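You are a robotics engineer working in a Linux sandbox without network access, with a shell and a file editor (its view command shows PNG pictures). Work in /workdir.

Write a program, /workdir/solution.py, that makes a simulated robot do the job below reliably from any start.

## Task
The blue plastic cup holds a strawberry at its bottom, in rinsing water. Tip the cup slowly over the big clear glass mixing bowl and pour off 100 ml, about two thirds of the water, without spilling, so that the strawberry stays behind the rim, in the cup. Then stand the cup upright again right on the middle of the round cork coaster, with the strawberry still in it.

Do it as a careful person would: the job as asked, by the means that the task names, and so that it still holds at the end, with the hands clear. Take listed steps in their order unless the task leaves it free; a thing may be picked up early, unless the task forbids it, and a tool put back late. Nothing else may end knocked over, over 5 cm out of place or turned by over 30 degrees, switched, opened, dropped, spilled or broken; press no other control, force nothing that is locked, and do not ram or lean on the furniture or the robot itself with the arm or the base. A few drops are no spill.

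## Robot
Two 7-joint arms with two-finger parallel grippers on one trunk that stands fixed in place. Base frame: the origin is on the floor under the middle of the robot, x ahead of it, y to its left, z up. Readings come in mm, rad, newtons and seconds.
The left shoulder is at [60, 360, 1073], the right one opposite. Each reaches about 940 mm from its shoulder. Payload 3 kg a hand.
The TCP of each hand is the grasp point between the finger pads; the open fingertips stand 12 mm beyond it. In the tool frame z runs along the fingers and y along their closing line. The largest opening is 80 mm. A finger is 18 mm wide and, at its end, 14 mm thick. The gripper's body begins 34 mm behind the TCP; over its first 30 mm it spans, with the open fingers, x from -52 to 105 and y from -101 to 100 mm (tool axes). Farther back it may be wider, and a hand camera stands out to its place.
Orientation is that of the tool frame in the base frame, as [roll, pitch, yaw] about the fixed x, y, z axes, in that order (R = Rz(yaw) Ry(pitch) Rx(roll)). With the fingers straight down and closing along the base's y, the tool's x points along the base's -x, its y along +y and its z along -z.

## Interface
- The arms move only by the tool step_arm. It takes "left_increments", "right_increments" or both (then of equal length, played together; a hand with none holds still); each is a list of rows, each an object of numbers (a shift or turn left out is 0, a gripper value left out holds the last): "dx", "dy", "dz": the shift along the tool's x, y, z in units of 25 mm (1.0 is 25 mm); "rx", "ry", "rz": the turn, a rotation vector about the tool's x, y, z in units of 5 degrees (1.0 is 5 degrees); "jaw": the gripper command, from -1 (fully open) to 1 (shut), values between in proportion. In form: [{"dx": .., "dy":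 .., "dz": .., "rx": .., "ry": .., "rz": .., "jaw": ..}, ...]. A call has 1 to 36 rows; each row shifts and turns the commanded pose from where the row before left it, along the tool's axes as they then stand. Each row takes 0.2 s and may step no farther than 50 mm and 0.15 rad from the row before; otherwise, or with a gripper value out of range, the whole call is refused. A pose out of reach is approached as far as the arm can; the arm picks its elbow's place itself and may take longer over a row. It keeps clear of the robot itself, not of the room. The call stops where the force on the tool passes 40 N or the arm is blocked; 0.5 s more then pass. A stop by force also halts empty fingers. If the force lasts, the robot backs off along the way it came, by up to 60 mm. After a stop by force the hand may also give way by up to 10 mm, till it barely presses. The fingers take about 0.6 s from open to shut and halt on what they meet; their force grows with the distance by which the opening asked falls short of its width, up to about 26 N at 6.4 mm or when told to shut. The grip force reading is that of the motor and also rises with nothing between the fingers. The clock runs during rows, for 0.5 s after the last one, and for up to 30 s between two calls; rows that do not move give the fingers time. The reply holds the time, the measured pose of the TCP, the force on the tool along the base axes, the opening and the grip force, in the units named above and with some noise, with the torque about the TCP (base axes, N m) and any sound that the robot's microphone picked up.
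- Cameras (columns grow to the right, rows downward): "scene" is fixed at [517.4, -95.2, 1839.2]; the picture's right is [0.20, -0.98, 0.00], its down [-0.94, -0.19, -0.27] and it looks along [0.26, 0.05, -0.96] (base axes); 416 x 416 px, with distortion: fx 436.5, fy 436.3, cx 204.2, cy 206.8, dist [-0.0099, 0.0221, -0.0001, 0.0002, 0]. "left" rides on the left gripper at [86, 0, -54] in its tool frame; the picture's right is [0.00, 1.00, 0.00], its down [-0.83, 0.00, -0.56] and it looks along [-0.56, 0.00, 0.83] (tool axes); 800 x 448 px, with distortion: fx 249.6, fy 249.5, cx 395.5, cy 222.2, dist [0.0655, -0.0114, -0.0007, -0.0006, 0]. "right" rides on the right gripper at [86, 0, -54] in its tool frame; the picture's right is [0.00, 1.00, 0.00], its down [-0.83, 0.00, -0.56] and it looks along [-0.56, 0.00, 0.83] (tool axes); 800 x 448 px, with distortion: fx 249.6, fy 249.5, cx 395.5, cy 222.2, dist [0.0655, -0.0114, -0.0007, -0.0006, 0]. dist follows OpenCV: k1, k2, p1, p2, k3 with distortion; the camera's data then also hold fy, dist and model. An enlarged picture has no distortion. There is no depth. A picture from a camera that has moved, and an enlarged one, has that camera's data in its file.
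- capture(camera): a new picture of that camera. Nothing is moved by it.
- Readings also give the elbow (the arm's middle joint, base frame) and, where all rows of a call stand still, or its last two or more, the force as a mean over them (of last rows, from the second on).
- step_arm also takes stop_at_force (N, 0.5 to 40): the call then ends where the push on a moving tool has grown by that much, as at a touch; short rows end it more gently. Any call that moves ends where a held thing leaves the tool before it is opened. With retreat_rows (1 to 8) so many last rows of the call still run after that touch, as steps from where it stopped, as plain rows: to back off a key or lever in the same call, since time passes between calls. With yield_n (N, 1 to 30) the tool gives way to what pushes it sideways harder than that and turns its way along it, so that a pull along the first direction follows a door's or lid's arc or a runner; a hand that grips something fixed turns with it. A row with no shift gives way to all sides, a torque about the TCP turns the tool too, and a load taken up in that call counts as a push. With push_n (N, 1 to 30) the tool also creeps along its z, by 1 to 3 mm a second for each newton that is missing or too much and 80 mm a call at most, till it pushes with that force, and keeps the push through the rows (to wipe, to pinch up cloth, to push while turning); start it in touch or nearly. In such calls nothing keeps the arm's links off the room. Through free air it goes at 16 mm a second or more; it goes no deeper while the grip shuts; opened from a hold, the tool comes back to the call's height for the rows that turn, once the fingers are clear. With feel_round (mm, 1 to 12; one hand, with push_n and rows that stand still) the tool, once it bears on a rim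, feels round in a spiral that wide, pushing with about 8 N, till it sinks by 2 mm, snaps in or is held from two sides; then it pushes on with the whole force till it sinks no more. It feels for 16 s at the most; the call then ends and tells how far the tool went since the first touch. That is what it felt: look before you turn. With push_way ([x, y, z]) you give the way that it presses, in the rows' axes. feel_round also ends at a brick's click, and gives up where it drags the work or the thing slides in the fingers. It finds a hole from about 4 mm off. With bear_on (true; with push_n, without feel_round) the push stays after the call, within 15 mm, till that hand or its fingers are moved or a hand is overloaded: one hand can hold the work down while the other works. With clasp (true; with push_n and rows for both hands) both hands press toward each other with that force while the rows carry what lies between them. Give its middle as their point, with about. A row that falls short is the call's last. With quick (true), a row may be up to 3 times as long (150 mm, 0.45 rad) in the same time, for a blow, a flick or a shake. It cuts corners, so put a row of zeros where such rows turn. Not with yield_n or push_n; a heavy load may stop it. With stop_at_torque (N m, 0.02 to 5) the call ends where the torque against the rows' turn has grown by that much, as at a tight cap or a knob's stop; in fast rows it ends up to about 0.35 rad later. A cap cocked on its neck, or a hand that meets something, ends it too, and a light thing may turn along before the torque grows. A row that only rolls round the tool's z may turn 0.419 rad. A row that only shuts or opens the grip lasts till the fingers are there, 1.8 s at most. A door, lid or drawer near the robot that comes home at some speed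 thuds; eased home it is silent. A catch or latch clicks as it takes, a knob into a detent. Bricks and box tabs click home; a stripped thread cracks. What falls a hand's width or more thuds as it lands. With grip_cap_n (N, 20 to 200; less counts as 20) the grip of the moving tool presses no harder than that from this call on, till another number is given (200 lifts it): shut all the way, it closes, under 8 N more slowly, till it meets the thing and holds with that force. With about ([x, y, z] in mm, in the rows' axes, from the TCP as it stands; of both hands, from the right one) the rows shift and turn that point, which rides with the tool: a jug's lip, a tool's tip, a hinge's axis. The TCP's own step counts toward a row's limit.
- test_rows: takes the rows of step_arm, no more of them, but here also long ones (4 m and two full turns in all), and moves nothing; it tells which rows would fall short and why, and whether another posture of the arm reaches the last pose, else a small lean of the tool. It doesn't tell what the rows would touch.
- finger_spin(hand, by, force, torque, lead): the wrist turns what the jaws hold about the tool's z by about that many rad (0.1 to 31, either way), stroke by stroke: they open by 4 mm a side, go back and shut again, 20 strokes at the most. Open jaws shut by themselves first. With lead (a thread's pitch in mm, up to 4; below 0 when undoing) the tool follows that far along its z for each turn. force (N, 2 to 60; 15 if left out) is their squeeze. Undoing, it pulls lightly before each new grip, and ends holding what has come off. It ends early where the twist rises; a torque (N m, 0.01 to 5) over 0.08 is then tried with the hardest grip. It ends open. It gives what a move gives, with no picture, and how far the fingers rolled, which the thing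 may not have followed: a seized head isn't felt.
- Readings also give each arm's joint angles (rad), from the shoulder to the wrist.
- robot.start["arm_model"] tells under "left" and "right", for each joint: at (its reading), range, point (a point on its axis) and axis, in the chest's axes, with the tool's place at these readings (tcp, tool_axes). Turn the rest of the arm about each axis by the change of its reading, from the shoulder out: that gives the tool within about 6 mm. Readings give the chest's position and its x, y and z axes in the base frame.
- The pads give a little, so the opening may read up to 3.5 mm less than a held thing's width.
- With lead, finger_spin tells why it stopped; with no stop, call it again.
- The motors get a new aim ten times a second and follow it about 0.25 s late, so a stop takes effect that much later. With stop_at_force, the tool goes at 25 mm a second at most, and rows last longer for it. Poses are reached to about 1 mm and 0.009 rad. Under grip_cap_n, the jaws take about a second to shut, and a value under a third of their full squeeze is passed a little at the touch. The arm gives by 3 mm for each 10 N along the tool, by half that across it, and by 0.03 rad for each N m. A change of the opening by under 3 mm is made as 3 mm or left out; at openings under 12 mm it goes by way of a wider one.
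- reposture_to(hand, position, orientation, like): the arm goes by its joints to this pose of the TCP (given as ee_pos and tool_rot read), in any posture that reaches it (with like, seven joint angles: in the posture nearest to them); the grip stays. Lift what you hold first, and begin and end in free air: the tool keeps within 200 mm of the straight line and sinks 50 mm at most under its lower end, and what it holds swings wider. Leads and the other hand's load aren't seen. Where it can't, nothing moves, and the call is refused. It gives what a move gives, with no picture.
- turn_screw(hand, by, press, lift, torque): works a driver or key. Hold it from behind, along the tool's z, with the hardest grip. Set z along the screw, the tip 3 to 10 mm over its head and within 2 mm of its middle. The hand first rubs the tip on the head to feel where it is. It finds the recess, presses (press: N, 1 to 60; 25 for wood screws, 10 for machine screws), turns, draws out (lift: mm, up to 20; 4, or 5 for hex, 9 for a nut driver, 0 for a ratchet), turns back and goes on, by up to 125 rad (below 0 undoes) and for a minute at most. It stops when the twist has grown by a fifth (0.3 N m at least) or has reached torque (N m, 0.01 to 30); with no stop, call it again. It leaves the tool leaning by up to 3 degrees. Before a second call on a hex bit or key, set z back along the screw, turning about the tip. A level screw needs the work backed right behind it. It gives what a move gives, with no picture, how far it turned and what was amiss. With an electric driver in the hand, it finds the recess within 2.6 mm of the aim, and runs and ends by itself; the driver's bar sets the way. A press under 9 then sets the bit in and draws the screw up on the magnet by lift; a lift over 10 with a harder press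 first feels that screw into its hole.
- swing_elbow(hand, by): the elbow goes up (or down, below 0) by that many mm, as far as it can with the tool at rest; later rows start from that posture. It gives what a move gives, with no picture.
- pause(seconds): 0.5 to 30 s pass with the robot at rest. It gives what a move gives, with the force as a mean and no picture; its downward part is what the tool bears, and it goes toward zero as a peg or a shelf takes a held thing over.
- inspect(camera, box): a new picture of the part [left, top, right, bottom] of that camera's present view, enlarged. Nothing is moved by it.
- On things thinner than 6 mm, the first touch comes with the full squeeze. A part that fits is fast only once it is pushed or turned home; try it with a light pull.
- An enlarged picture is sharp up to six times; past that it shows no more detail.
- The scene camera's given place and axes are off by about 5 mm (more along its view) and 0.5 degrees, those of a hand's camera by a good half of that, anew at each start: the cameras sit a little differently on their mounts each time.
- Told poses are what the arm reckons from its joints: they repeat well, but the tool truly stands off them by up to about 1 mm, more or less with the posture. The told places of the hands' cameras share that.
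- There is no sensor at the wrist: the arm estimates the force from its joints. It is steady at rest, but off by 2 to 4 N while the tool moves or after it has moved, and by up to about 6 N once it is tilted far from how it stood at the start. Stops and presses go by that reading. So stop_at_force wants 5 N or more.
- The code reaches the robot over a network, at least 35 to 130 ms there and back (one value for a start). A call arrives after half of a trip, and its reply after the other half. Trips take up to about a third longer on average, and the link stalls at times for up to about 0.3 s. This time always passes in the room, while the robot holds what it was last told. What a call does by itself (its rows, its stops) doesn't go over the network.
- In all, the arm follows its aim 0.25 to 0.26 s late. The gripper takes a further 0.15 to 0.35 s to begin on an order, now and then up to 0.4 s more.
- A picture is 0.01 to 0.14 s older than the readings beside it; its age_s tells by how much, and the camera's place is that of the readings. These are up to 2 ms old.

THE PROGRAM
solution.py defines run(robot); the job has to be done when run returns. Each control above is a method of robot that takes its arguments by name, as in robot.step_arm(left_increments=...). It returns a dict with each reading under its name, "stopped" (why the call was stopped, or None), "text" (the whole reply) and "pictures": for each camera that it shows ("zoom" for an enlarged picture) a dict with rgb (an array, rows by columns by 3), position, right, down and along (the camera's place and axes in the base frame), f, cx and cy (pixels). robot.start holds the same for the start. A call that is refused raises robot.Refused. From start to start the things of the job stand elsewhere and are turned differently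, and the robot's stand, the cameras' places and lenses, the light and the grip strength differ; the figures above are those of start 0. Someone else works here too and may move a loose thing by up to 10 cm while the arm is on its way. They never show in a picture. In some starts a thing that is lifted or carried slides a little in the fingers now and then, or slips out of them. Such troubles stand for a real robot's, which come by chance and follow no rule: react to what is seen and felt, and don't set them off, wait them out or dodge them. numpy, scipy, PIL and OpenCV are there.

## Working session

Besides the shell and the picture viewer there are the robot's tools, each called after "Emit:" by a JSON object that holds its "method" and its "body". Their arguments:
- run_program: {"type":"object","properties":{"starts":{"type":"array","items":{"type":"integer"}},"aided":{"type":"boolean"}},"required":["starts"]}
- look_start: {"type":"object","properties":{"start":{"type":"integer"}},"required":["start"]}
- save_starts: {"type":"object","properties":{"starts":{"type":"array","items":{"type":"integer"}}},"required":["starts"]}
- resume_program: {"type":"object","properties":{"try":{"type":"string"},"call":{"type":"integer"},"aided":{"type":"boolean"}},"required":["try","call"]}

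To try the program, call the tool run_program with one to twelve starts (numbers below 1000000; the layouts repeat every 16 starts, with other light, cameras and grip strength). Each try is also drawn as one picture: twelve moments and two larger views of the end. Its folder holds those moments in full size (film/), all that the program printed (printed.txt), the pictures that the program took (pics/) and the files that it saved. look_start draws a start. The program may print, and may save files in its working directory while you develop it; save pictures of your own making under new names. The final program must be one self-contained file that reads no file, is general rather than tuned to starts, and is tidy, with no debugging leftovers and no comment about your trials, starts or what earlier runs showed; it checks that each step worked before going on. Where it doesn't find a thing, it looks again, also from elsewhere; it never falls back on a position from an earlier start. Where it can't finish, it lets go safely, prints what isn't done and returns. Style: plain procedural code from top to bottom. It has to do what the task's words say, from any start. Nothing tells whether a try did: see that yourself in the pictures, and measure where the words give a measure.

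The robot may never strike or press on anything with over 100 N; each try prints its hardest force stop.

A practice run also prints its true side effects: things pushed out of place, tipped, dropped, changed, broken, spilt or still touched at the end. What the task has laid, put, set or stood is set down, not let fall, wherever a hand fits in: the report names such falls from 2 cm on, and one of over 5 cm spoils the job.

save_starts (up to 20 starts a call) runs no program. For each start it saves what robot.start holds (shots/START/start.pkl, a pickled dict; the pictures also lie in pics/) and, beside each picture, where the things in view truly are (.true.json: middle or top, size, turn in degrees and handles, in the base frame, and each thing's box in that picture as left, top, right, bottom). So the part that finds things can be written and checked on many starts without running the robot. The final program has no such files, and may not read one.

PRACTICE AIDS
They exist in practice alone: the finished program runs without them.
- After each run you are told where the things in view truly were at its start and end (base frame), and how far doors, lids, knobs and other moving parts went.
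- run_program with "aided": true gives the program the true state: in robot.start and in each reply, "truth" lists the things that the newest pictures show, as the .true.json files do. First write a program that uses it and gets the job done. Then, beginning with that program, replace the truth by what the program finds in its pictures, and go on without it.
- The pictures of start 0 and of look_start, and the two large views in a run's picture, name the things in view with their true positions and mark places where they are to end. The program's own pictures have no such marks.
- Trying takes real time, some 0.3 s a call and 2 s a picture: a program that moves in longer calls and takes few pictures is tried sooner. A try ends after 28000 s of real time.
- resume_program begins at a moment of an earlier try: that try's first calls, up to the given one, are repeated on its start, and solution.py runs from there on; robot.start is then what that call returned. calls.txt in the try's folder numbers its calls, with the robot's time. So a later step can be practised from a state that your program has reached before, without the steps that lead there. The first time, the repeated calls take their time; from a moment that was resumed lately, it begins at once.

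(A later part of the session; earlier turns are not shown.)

```bash
cd /workdir && ls && cat lg.sh && wc -l src.py && cat src.py
```

```text
build.py
e1.py
e1.tpl
e2.tpl
final_v1.py
geo1.py
h_amount.py
h_bowl.py
h_deep.py
h_diag.py
h_feel.py
h_move.py
kin.py
lg.sh
lib_move.py
m.png
mkexp.py
mont.py
pics
runs
shots
show.py
solution.py
src.py
src_v1.py
src_v2.py
start0
t.py
t1.py
t2.py
t3.py
t4.py
t5.py
t6.py
t7.py
tools_common.py
vis.py
#!/bin/bash
sed -E 's/\[[^],]*,[^],]*,[^],]*,[^],]*,[^],]*,[^],]*,[^]]*\]//; s/ None \[\]//; s/; the commanded pose.*//' $1/log.txt | grep -v 'bowl?' | cut -c1-190
861 src.py
"""Pours 100 ml of rinsing water from the blue cup into the glass bowl and stands the cup on its coaster.

The right hand holds the cup from the side, with its camera looking into it; the left hand's camera
watches the bowl and the coaster. The amount poured is read from the waterline inside the cup.
Lengths are in mm, angles in rad, volumes in ml. A cup's place is the middle of its rim.
"""
import cv2
import numpy as np
from scipy.ndimage import gaussian_filter1d, map_coordinates
from scipy.optimize import brentq, least_squares
from scipy.spatial.transform import Rotation

UP = np.array([0.0, 0.0, 1.0])
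WORK_AREA = ((350.0, 1250.0), (-650.0, 650.0))
RIGHT_SHOULDER = np.array([60.0, -360.0, 1073.0])
CAMERA_IN_TOOL = np.array([86.0, 0.0, -54.0])
PAD_CORNER = np.array([9.0, 49.7, 9.8])
HAND_UNDERSIDE = np.array([[-52.0, y, z] for y in (-101.0, 101.0) for z in (-34.0, -64.0)])

CUP_HEIGHT, CUP_RIM, CUP_FOOT = 78.0, 36.0, 28.0
CUP_DEPTH, CUP_BORE, CUP_TAPER = 75.0, 33.0, 0.105
CUP_PROFILE = [(34.6, 0.0), (CUP_RIM, -1.3), (CUP_FOOT, -CUP_HEIGHT)]
COASTER_RADIUS, COASTER_HEIGHT = 49.0, 6.0
COASTER_PROFILE = [(COASTER_RADIUS, 0.0), (COASTER_RADIUS, -COASTER_HEIGHT)]
BOWL_RADIUS, BOWL_HEIGHT = 113.0, 89.0

AMOUNT, AMOUNT_SLACK = 100.0, 4.5
HELD_BACK, TOP_UP_LEAD = 3.5, 2.5
GRASP_DIP, GRASP_SHORT, GRASP_DOWN = np.radians(9), 3.0, 34.0
RIM_CLEARANCE = 14.0
STEEPEST_TIP = np.radians(72)
HOVER = 16.0
GREATEST_SLIDE = 7.0
CENTRED = 4.5


# ---------------------------------------------------------------- geometry

def unit(v):
    return v / np.linalg.norm(v, axis=-1, keepdims=True)


def level_way(heading):
    return np.array([np.cos(heading), np.sin(heading), 0.0])


def bearing(point):
    """The heading from the right shoulder to a point."""
    return np.arctan2(point[1] - RIGHT_SHOULDER[1], point[0] - RIGHT_SHOULDER[0])


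def apart(a, b):
    return np.hypot(a[0] - b[0], a[1] - b[1])


def lean(axis):
    return np.arccos(np.clip(axis[2], -1, 1))


def turn_about(axis, angle):
    return Rotation.from_rotvec(np.asarray(axis) * angle).as_matrix()


def leaning(axis):
    """The shortest turn that takes the vertical to this axis."""
    return Rotation.align_vectors([axis], [UP])[0].as_matrix()


def tool_axes(heading, dip):
    """Fingers pointing along the heading and down by the dip, closing level, the camera on top."""
    z = level_way(heading) * np.cos(dip) - UP * np.sin(dip)
    y = level_way(heading - np.pi / 2)
    return np.column_stack([np.cross(y, z), y, z])


def circle(radius, height, count=96):
    a = np.linspace(0, 2 * np.pi, count, endpoint=False)
    return np.column_stack([radius * np.cos(a), radius * np.sin(a), np.full(count, height)])


def room_upright(depth):
    """The empty room in the upright cup over a waterline this far under the rim."""
    return np.pi * (CUP_BORE ** 3 - (CUP_BORE - CUP_TAPER * depth) ** 3) / (3000 * CUP_TAPER)


def room_tipped(tip):
    """The empty room in the tipped cup when the water stands at its lip."""
    depths = (np.arange(300) + 0.5) * CUP_DEPTH / 300
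    radii = CUP_BORE - CUP_TAPER * depths
    chord = np.clip((CUP_BORE - depths / np.tan(tip)) / radii, -1, 1)
    return np.mean(radii ** 2 * (np.arccos(-chord) + chord * np.sqrt(1 - chord ** 2))) * CUP_DEPTH / 1000


def tip_for(room):
    room = np.clip(room, room_tipped(0.05), room_tipped(STEEPEST_TIP))
    return brentq(lambda tip: room_tipped(tip) - room, 0.04, STEEPEST_TIP + 0.01)


# ---------------------------------------------------------------- pictures

def project(pic, points):
    d = np.asarray(points, float) - pic['position']
    depth = np.maximum(d @ pic['along'], 1.0)
    x, y = np.clip(d @ pic['right'] / depth, -2.0, 2.0), np.clip(d @ pic['down'] / depth, -1.2, 1.2)
    k1, k2, p1, p2, k3 = pic.get('dist', np.zeros(5))
    s = x * x + y * y
    g = 1 + s * (k1 + s * (k2 + s * k3))
    x, y = x * g + 2 * p1 * x * y + p2 * (s + 2 * x * x), y * g + p1 * (s + 2 * y * y) + 2 * p2 * x * y
    return np.stack([pic['cx'] + pic['f'] * x, pic['cy'] + pic.get('fy', pic['f']) * y], axis=-1)


def rays(pic, pixels):
    matrix = np.array([[pic['f'], 0, pic['cx']], [0, pic.get('fy', pic['f']), pic['cy']], [0, 0, 1]])
    lens = np.array(pic.get('dist', np.zeros(5)), float)
    xy = cv2.undistortPoints(np.array(pixels, float).reshape(-1, 1, 2), matrix, lens)[:, 0]
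    return unit(pic['along'] + np.outer(xy[:, 0], pic['right']) + np.outer(xy[:, 1], pic['down']))


def at_height(pic, point, height):
    """Where the camera's line of sight through the point meets this height."""
    sight = point - pic['position']
    return point + sight * (height - point[2]) / sight[2]


def sample(image, pixels):
    return map_coordinates(image, [pixels[..., 1], pixels[..., 0]], order=1, mode='nearest')


def in_view(pic, pixels, margin=1):
    rows, columns = pic['rgb'].shape[:2]
    return np.all((pixels >= margin) & (pixels <= [columns - 1 - margin, rows - 1 - margin]), axis=-1)


def channels(pic, blur=0.8):
    return cv2.split(cv2.GaussianBlur(pic['rgb'].astype(np.float32), (0, 0), blur))


def redness(red, green):
    return (red - green) / (red + green + 40)


def outline(pic, profile, centre, axis, count=160):
    """Points on the outline of a round body, from its centre, with their pixels and outward normals."""
    body = np.vstack([circle(*ring) for ring in profile]) @ leaning(axis).T
    pixels = project(pic, centre + body)
    hull = cv2.convexHull(pixels.astype(np.float32), returnPoints=False)[:, 0]
    hull = np.append(hull, hull[0])
    way = np.r_[0, np.cumsum(np.linalg.norm(np.diff(pixels[hull], axis=0), axis=1))]
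    stops = np.linspace(0, way[-1], count, endpoint=False)
    points = np.column_stack([np.interp(stops, way, body[hull, k]) for k in range(3)])
    pixels = project(pic, centre + points)
    normals = unit(np.roll(pixels, -1, axis=0) - np.roll(pixels, 1, axis=0) + 1e-9)[:, ::-1] * [1, -1]
    return points, pixels, normals * np.sign(np.sum(normals * (pixels - pixels.mean(axis=0))))


def fit_outline(pic, image, step, profile, centre, axis, freedom, searches):
    """Fits a round body to the edges where the image falls outward by the step or more.

    With freedom 3 the body only shifts, with 5 it may also lean. Gives its centre, its axis
    and the share of its outline that lies on such edges.
    """
    support = 0.0
    for search in searches:
        scale = pic['f'] / max((centre - pic['position']) @ pic['along'], 40.0)
        points, pixels, normals = outline(pic, profile, centre, axis)
        reach = max(3.0, search * scale)
        offsets = np.arange(-reach - 3, reach + 3.1, 0.5)
        lines = sample(image, pixels[:, None] + offsets[:, None] * normals[:, None])
        fall = -gaussian_filter1d(lines, 1.5, axis=1, order=1)
        each, best = np.arange(len(fall)), 6 + np.argmax(fall[:, 6:-6], axis=1)
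        before, peak, after = fall[each, best - 1], fall[each, best], fall[each, best + 1]
        shift = offsets[best] + np.clip(0.25 * (after - before) / (2 * peak - before - after + 1e-9), -0.25, 0.25)
        edges = pixels + shift[:, None] * normals
        seen = in_view(pic, pixels, 3)
        good = seen & in_view(pic, edges, 3) & (lines[each, best - 5] - lines[each, best + 5] > step)
        if good.sum() < 20:
            return centre, axis, 0.0

        def misses(change):
            change = np.pad(change, (0, 6 - freedom))
            moved = centre + change[:3] + points[good] @ turn_about(change[3:], 1 / 40).T
            return np.sum((project(pic, moved) - edges[good]) * normals[good], axis=1)

        fit = least_squares(misses, np.zeros(freedom), loss='cauchy', f_scale=max(0.5, reach / 6), max_nfev=40)
        change = np.pad(fit.x, (0, 6 - freedom))
        centre, axis = centre + change[:3], turn_about(change[3:], 1 / 40) @ axis
        support = np.sum(np.abs(fit.fun) < max(1.0, 0.6 * scale)) / max(seen.sum(), len(seen) / 2)
    return centre, axis, support


def fit_cup(pic, centre, axis=UP, freedom=3):
    red, _, blue = channels(pic)
    centre, axis, support = fit_outline(pic, blue - red, 10, CUP_PROFILE, centre, axis, 3, (14, 7, 3, 1.2))
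    if freedom > 3:
        return fit_outline(pic, blue - red, 10, CUP_PROFILE, centre, axis, freedom, (6, 3, 1.5, 1.2))
    return centre, axis, support


def fit_standing_cup(pic, centre):
    """The place of a cup that stands or leans a little, as that of an upright one with the same grasp point."""
    centre, _, support = fit_cup(pic, centre)
    if 0.2 < support < 0.85:
        rim, axis, better = fit_cup(pic, centre, freedom=5)
        if better > support + 0.1 and lean(axis) < 0.25:
            return rim + GRASP_DOWN * (UP - axis), better
    return centre, support


def fit_coaster(pic, centre):
    red, green, blue = channels(pic)
    cork = np.where(blue < red, redness(red, green), 0.5)
    centre, _, support = fit_outline(pic, cork, 0.025, COASTER_PROFILE, centre, UP, 3, (9, 4, 2, 1.2))
    return centre, support


def cup_guesses(pic):
    """Rough places of the blue things in a picture, each taken to be as wide as the cup; the bluest first."""
    red, _, blue = channels(pic)
    blueness = (blue - red) / (blue + red + 40)
    mask = cv2.morphologyEx((blueness > 0.04).astype(np.uint8), cv2.MORPH_CLOSE, np.ones((5, 5), np.uint8))
    _, labels, stats, _ = cv2.connectedComponentsWithStats(mask)
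    guesses = []
    for label in 1 + np.argsort(-stats[1:, cv2.CC_STAT_AREA])[:12]:
        if stats[label, cv2.CC_STAT_AREA] < 40:
            break
        blob = labels == label
        edge = rays(pic, cv2.convexHull(np.argwhere(blob)[:, ::-1].astype(np.int32))[:, 0])
        middle = unit(edge.max(axis=0) + edge.min(axis=0))
        side = unit(np.cross(middle, UP + [1e-3, 0, 0]))
        ahead = np.cross(side, middle)
        distance = 2 * CUP_RIM / max(np.ptp(edge @ side), 1e-3)
        centre = (pic['position'] + distance * middle
                  + side * distance * (np.max(edge @ side) + np.min(edge @ side)) / 2
                  + ahead * (distance * np.max(edge @ ahead) - CUP_RIM * abs(middle[2])))
        if all(low < value < high for value, (low, high) in zip(centre, WORK_AREA)):
            guesses.append((np.percentile(blueness[blob], 80), centre))
    return [centre for _, centre in sorted(guesses, key=lambda guess: -guess[0])[:4]]


def top_view(pic, height):
    """The picture laid on a level plane, 1.5 mm a pixel: the points, their colours and which are in view."""
    xs, ys = (np.arange(low, high, 1.5) for low, high in WORK_AREA)
    points = np.stack(np.broadcast_arrays(xs[None, :], ys[:, None], height), axis=-1)
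    pixels = project(pic, points).astype(np.float32)
    smooth = cv2.GaussianBlur(pic['rgb'].astype(np.float32), (0, 0), 0.5)
    colours = cv2.remap(smooth, pixels[..., 0], pixels[..., 1], cv2.INTER_LINEAR, borderMode=cv2.BORDER_REPLICATE)
    return points, colours, in_view(pic, pixels)


def rings(points, logs, seen, radius):
    """The middles of the circles of this radius that run best along edges of a top view, with their scores."""
    gx, gy = (cv2.Sobel(logs, cv2.CV_32F, *way) / 8 for way in ((1, 0), (0, 1)))
    weight = (seen / (np.sum(gx * gx + gy * gy, axis=2) + 0.015 ** 2)).astype(np.float32)
    half = int(radius / 1.5) + 5
    y, x = np.mgrid[-half:half + 1, -half:half + 1]
    ring = np.exp(-0.5 * ((np.hypot(x, y) * 1.5 - radius) / 1.8) ** 2)
    wave = ring / ring.sum() * np.exp(2j * np.arctan2(y, x))
    votes = sum(cv2.filter2D(part.sum(axis=2) * weight, -1, kernel.copy(), borderType=cv2.BORDER_CONSTANT)
                for part, kernel in ((gx * gx - gy * gy, wave.real), (2 * gx * gy, wave.imag)))
    found = []
    for _ in range(8):
        row, column = np.unravel_index(np.argmax(votes), votes.shape)
        found.append((points[row, column], float(votes[row, column])))
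        cv2.circle(votes, (int(column), int(row)), 15, -1.0, -1)
    return found


def bowl_in(pic, counter):
    """The middle of the glass bowl's rim: a ring with printed dots, through which the counter shows."""
    points, colours, seen = top_view(pic, counter + BOWL_HEIGHT)
    logs = np.log(colours + 15)
    pits = cv2.morphologyEx(logs[..., 1], cv2.MORPH_BLACKHAT, np.ones((9, 9), np.uint8))
    _, _, stats, middles = cv2.connectedComponentsWithStats(((pits > 0.12) & seen).astype(np.uint8))
    dots = points[0, 0, :2] + 1.5 * middles[stats[:, 2:4].max(axis=1) <= 10]
    bowl, best = None, 6.0
    for centre, score in rings(points, logs, seen, BOWL_RADIUS):
        distance = np.linalg.norm(points - centre, axis=-1)
        inside, outside = seen & (distance < 90), seen & (np.abs(distance - BOWL_RADIUS - 14) < 8)
        printed = np.sum(np.linalg.norm(dots - centre[:2], axis=1) < BOWL_RADIUS)
        if score > 0.25 and score * printed > best and inside.any() and outside.any():
            tint = np.median(logs[inside], axis=0) - np.median(logs[outside], axis=0)
            print('   bowl?', centre.round(), round(score, 2), tint.round(2), printed)  #DEV
            if np.ptp(tint) < 0.2 and abs(tint.mean()) < 0.35:
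                bowl, best = centre, score * printed
    return bowl


def coaster_guesses(pic, counter):
    """The middles of the discs that are as wide as the coaster and redder than what lies round them."""
    points, colours, seen = top_view(pic, counter + COASTER_HEIGHT)
    cork = redness(colours[..., 0], colours[..., 1])
    guesses = []
    for centre, score in rings(points, np.log(colours + 15), seen, COASTER_RADIUS):
        distance = np.linalg.norm(points - centre, axis=-1) - COASTER_RADIUS
        inside, outside = seen & (np.abs(distance + 9) < 5), seen & (np.abs(distance - 12) < 5)
        if score > 0.25 and inside.any() and outside.any():
            if np.percentile(cork[inside], 65) > np.median(cork[outside]) + 0.04:
                guesses.append(centre)
    return guesses[:3]


def waterline(pic, centre, axis):
    """How far the calm water lies under the rim's middle, or None where no clear waterline shows."""
    turn = leaning(axis)
    eye, up = (pic['position'] - centre) @ turn, UP @ turn
    depths = np.arange(3.0, CUP_DEPTH - 5, 0.1)
    around = circle(1.0, 0.0, 180)
    height = -depths[:, None] - (CUP_BORE - CUP_TAPER * depths)[:, None] * (around @ up) / up[2]
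    wall = (CUP_BORE + CUP_TAPER * height)[..., None] * around + height[..., None] * UP
    at_rim = wall + (eye - wall) * (height / (height - eye[2]))[..., None]
    pixels = project(pic, centre + wall @ turn.T)
< truncated lines 353-596 >
..., grip):
    """The empty room over the water in the held cup, once the water lies calm, or None."""
    pic, depths = look(robot, 'right'), []
    centre, axis = cup_in_hand(now, grip)
    for _ in range(6):
        zoom = look_closely(robot, 'right', pic, round_cup(centre, axis, 6.0))
        seen_centre, seen_axis, support = fit_cup(zoom, centre, axis, freedom=5)
        depth = waterline(zoom, seen_centre, seen_axis) if support > 0.6 else None
        if depth is not None:
            if depths and abs(depth - depths[-1]) < 0.5:
                return room_upright((depth + depths[-1]) / 2)
            depths.append(depth)
        now.update(robot.pause(seconds=0.6))
    return room_upright(np.median(depths)) if len(depths) > 2 else None


# ---------------------------------------------------------------- the steps of the job

def side_heading(robot, now, grip, cup, bowl):
    """A heading for the hand at this place of the cup that is in reach and keeps the hand off the bowl."""
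    footprint = np.array([[x, side * y, 0.0] for x, y in ((8, 56), (-39, 101), (-110, 101), (-190, 101))
                          for side in (-1, 1)])
    headings = bearing(cup) + np.radians([36, 30, 44, 24, 52, 60, 70])
    gaps = [min(apart(cup + turn_about(UP, heading) @ corner, bowl) for corner in footprint) for heading in headings]
    for index in np.argsort(-np.minimum(gaps, BOWL_RADIUS + 20), kind='stable'):
        poses = [upright_pose(grip, cup + height * UP, headings[index]) for height in (110, 0)]
        if gaps[index] > BOWL_RADIUS - 5 and in_reach(robot, now, poses):
            return headings[index]
    return None


def take_cup(robot, now, cup, bowl, off_middle):
    """Closes in on the cup, looking again at each stage, and grips it. Gives the grip, or None.

    The grip is as low on the widening wall as the hand has room for. That is less where the cup
    stands off the coaster's middle, as the hand may have to pass over the coaster.
    """
    less_room = np.interp(off_middle, [6, 12, 30, 40], [0, 3, 3, COASTER_HEIGHT + 4])
    grip = np.array([-GRASP_SHORT, 0.0, less_room - GRASP_DOWN]), tool_axes(0.0, GRASP_DIP)
    heading = side_heading(robot, now, grip, cup, bowl)
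    if heading is None:
        return None
    ahead, error = level_way(heading), None
    for back, up, speed, slack in ((110, 110, 150, 30), (85, 0, 100, 12), (50, 0, 60, 5)):
        there = move(robot, now, upright_pose(grip, cup - back * ahead + up * UP, heading), speed)
        seen = find_cup(robot, ['right'], cup) if there else None
        if seen is None or np.linalg.norm(seen - cup) > slack:
            shift_by(robot, now, -10 * ahead + (110 - up) * UP, 120)
            return None
        cup = seen
        if error is None and up == 0:
            error = camera_error(look(robot, 'right'), *tool_pose(now))
    if error is not None:
        grip = grip[0] + grip[1] @ error, grip[1]
    move(robot, now, upright_pose(grip, cup, heading), 40)
    seen = look_at_grip(robot, now, grip)
    if seen is not None and np.linalg.norm(seen[0] - grip[0]) < 4.5:
        now.update(robot.step_arm(right_increments=[{'jaw': 1.0}], grip_cap_n=30))
        print('   shut', now['right_finger_gap'], now['right_gripper_force'])  #DEV
        if holding(now):
            return seen
    let_go(robot, now)
    return None


def carry(robot, now, grip, centre, heading, speed=70.0):
    """Takes the cup upright to this place, and makes up for any slide in the fingers. Gives the grip."""
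    for _ in range(2):
        pose = upright_pose(grip, centre, heading)
        if holding(now):
            move(robot, now, pose, speed, 0.25)
            grip = look_at_grip(robot, now, grip) or grip
        distance, angle = pose_gap(pose, upright_pose(grip, centre, heading))
        if distance < 3 and angle < 0.035:
            break
    return grip


def tipped_pose(grip, spot, heading, slant, tip):
    """The tool's pose with the cup tipped over this spot of the bowl's mouth, as low as clears the bowl.

    The cup tips toward the left of the heading by the slant. Slow water clings to its wall and
    drips from its foot, so the middle of that wall stays over the spot, not the lip.
    """
    way = level_way(heading + slant)
    turn = turn_about(np.cross(UP, way), tip)
    place, axes = upright_pose(grip, 32 * UP - CUP_BORE * way, heading)
    place, axes = turn @ place, turn @ axes
    foot = turn @ ((CUP_FOOT - CUP_BORE) * way + (32 - CUP_HEIGHT) * UP)
    lowest = min(foot[2], np.min(place[2] + HAND_UNDERSIDE @ axes[2]))
    return spot + place + (RIM_CLEARANCE - lowest) * UP, axes


def plan_pour(robot, now, grip, bowl):
    """The spot, heading and slant for a pour as near the bowl's middle as the arm reaches, or None."""
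    for reach, swing, slant in ((895, 34, 45), (910, 30, 52), (880, 34, 45), (925, 28, 56), (935, 24, 62)):
        short = max(0.0, apart(bowl, RIGHT_SHOULDER) - reach)
        plan = bowl - short * level_way(bearing(bowl)), bearing(bowl) + np.radians(swing), np.radians(slant)
        poses = [tipped_pose(grip, *plan, tip) for tip in np.linspace(0, STEEPEST_TIP, 9)]
        if short < (40 if reach < 925 else 65) and in_reach(robot, now, poses):
            return plan
    return None


def tip_cup(robot, now, grip, plan, start, end, rate):
    """Tips the cup evenly from one angle to another, at this rate (degrees a second)."""
    count = int(np.clip(np.ceil(abs(end - start) / np.radians(rate) / 0.2), 3, 36))
    poses = [tipped_pose(grip, *plan, tip) for tip in np.linspace(start, end, count + 1)]
    distance, angle = pose_gap(tool_pose(now), poses[0])
    if distance > 4 or angle > 0.035:
        move(robot, now, poses[0], 30, 0.1)
    return follow(robot, now, poses[1:])


def pour(robot, now, grip, bowl, plan, first, last):
    """Tips the cup, slowly from where water first runs, to the last angle and rights it again.

    It breaks off if the bowl is moved. Gives the grip and the steepest angle that the cup truly had.
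    """
    stages = [(first - 0.1, 12.0), ((first + last) / 2, 6.0), (last - 0.07, 5.0), (last, 4.0)]
    tip = steepest = 0.0
    for end, rate in stages:
        if end < last and end < tip + 0.06:
            continue
        there = tip_cup(robot, now, grip, plan, tip, end, rate)
        tip = end
        if not holding(now):
            return grip, steepest
        grip = look_at_grip(robot, now, grip) or grip
        steepest = max(steepest, lean(cup_in_hand(now, grip)[1]))
        seen = bowl_in(look(robot, 'left'), bowl[2] - BOWL_HEIGHT)
        if not there or (seen is not None and apart(seen, bowl) > 20):
            break
        if end == last or steepest > last:
            now.update(robot.pause(seconds=1.0))
            break
    tip_cup(robot, now, grip, plan, tip, 0.0, 14.0)
    now.update(robot.pause(seconds=1.0))
    return look_at_grip(robot, now, grip) or grip, steepest


def pour_off(robot, now, grip, fresh_grip, counter, bowl, water):
    """Pours until the amount is out, keeping count in `water`. Gives the grip and the bowl's place.

    It leaves off early, with the pouring not over, if the cup has slid too far from the fresh grip or is lost.
    """
    for _ in range(10):
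        seen = find_bowl(robot, now, counter, bowl)
        if seen is None:
            print('The bowl is nowhere to be seen.')
            break
        bowl = seen
        plan = plan_pour(robot, now, grip, bowl)
        if plan is None:
            watch(robot, now, np.r_[bowl[0] - 100, bowl[1], counter])
            plan = plan_pour(robot, now, grip, bowl)
        if plan is None:
            print('The bowl is out of reach.')
            break
        pose = tipped_pose(grip, *plan, 0.0)
        if pose_gap(pose, tool_pose(now))[0] > 10:
            move(robot, now, pose, 70, 0.25)
            grip = look_at_grip(robot, now, grip) or grip
            if holding(now):
                continue
        if not holding(now) or pose_gap(grip, fresh_grip)[0] > GREATEST_SLIDE:
            return grip, bowl

        if water['first room'] is None:
            water['first room'] = measure_room(robot, now, grip)
            if water['first room'] is None:
                print('The waterline is not to be seen.')
                break
        room = water['first room'] + water['poured']
        last = tip_for(water['first room'] + AMOUNT + water['held back'] - TOP_UP_LEAD * (water['poured'] > 50))
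        grip, steepest = pour(robot, now, grip, bowl, plan, tip_for(room + water['held back']), last)

        at_lip = room_tipped(max(steepest, 0.05))
        measured = measure_room(robot, now, grip) if holding(now) else None
        if measured is None:
            print('The waterline is not to be seen: the amount is reckoned from how far the cup was tipped.')
        room = max(room, at_lip - water['held back'] if measured is None else measured)
        water['poured'] = room - water['first room']
        if steepest > last - 0.03:
            water['held back'] = np.clip(at_lip - room, -2.0, 15.0)
        print('POUR first %.1f last %.1f steepest %.1f room %.1f held back %.1f poured %.1f' % (water['first room'], np.degrees(last), np.degrees(steepest), room, at_lip - room, water['poured']))  #DEV
        if water['poured'] > AMOUNT - AMOUNT_SLACK or steepest > STEEPEST_TIP - 0.03:
            break
        if not holding(now):
            return grip, bowl
    water['over'] = True
    return grip, bowl


def lower_cup(robot, now, gap):
    """Lowers the held cup by about this gap, feeling its way, until it bears on what is under it."""
    floor = tool_pose(now)[0][2] - gap
    for _ in range(4):
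        place, axes = tool_pose(now)
        heights = np.arange(place[2] - 1.5, min(floor, place[2]) - 14, -1.5)
        follow(robot, now, [(np.r_[place[:2], height], axes) for height in heights], stop_at_force=5)
        reached = tool_pose(now)[0][2]
        if not holding(now) or (now['stopped'] and (reached < floor + 2 or reached > place[2] - 1)):
            break


def stand_cup(robot, now, grip, counter, bowl, origin):
    """Stands the held cup on the middle of the coaster, or else where it was taken from."""
    high = counter + BOWL_HEIGHT + RIM_CLEARANCE + CUP_HEIGHT
    for attempt in range(3):
        if attempt:
            shift_by(robot, now, (high - cup_in_hand(now, grip)[0][2]) * UP, 70)
        seen = bowl_in(look(robot, 'left'), counter)
        bowl = bowl if seen is None else seen
        coaster = find_coaster(robot, now, counter, origin)
        goal = origin if coaster is None else coaster + CUP_HEIGHT * UP
        heading = side_heading(robot, now, grip, goal, bowl)
        if heading is None:
            coaster, goal, heading = None, origin, bearing(origin) + np.radians(36)
        grip = carry(robot, now, grip, np.r_[goal[:2], high], heading)
        grip = carry(robot, now, grip, goal + HOVER * UP, heading)
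        if not holding(now):
            return
        way = None if coaster is None else find_coaster(robot, now, counter, goal, cup_in_hand(now, grip)[0])
        print('   way', way)  #DEV
        if way is None or np.hypot(*way[:2]) < 20:
            break
    if way is None or np.hypot(*way[:2]) >= 20:
        lower_cup(robot, now, HOVER + COASTER_HEIGHT)
        return

    for attempt in range(3):
        if attempt:
            shift_by(robot, now, 8 * UP, 30)
        shift_by(robot, now, way * [1, 1, 0], 30)
        lower_cup(robot, now, 8 if attempt else -way[2])
        way = find_coaster(robot, now, counter, goal, cup_in_hand(now, grip)[0], standing=True)
        print('   way down', way)  #DEV
        if way is None or not 2.5 < np.hypot(*way[:2]) < 20 or not holding(now):
            break


def run(robot):
    now = dict(robot.start)

    # Find the cup, and have the left hand's camera watch it and the bowl.
    cup = find_cup(robot, ['scene', 'left', 'right'])
    for side in (100.0, -250.0):
        if cup is None:
            watch(robot, now, np.array([750.0, side, robot.start['left_ee_pos'][2] - 320]))
            cup = find_cup(robot, ['left', 'scene'])
    if cup is None:
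        print('Not done: the cup is nowhere to be seen, so nothing was poured.')
        return
    counter = cup[2] - CUP_HEIGHT - COASTER_HEIGHT
    bowl = bowl_in(look(robot, 'scene'), counter)
    watch(robot, now, np.r_[cup[:2] if bowl is None else (cup[:2] + bowl[:2]) / 2, counter])
    seen = find_cup(robot, ['left'], cup)
    if seen is not None:
        cup, counter = seen, seen[2] - CUP_HEIGHT - COASTER_HEIGHT

    water = {'first room': None, 'poured': 0.0, 'held back': HELD_BACK, 'over': False}
    off_middle, strawberry = off_coaster(robot, now, counter, cup), False
    for _ in range(10):
        # Grip the cup from the side and lift it over the height of the bowl.
        bowl = find_bowl(robot, now, counter, cup if bowl is None else bowl)
        if bowl is None:
            print('The bowl is nowhere to be seen.')
            break
        fresh_grip = take_cup(robot, now, cup, bowl, off_middle)
        if fresh_grip is not None:
            cup = cup_in_hand(now, fresh_grip)[0]
            heading = np.arctan2(*tool_pose(now)[1][1::-1, 2])
            high = counter + BOWL_HEIGHT + RIM_CLEARANCE + CUP_HEIGHT
            grip = carry(robot, now, fresh_grip, np.r_[cup[:2], high], heading, 50)

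            # Pour, see that the strawberry has stayed behind, and stand the cup on the coaster.
            if holding(now) and not water['over'] and pose_gap(grip, fresh_grip)[0] < GREATEST_SLIDE:
                grip, bowl = pour_off(robot, now, grip, fresh_grip, counter, bowl, water)
            if holding(now):
                strawberry = strawberry_in(look(robot, 'right'), *cup_in_hand(now, grip))
                stand_cup(robot, now, grip, counter, bowl, cup)
            if not holding(now):
                print('The cup slipped out of the fingers; water may have been spilt.')
            let_go(robot, now)

        # See where the cup stands now, and go round again if the job asks for it.
        for camera in viewpoints(robot, now, np.r_[cup[:2], counter]):
            seen = find_cup(robot, [camera], cup)
            if seen is not None:
                break
        if seen is None:
            print('The cup is not to be seen standing upright.')
            off_middle = np.inf
            break
        cup, off_middle = seen, off_coaster(robot, now, counter, seen)
        print('   off middle', off_middle)  #DEV
        if water['over'] and not CENTRED < off_middle < np.inf:
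            break

    print('Poured %.0f ml.' % water['poured'])
    if abs(water['poured'] - AMOUNT) > 10:
        print('Not done: that is not the %.0f ml asked for.' % AMOUNT)
    if not strawberry:
        print('Not done: the strawberry was not seen in the cup after pouring.')
    if off_middle > CENTRED:
        print('Not done: the cup was not seen standing on the middle of the coaster.')
```

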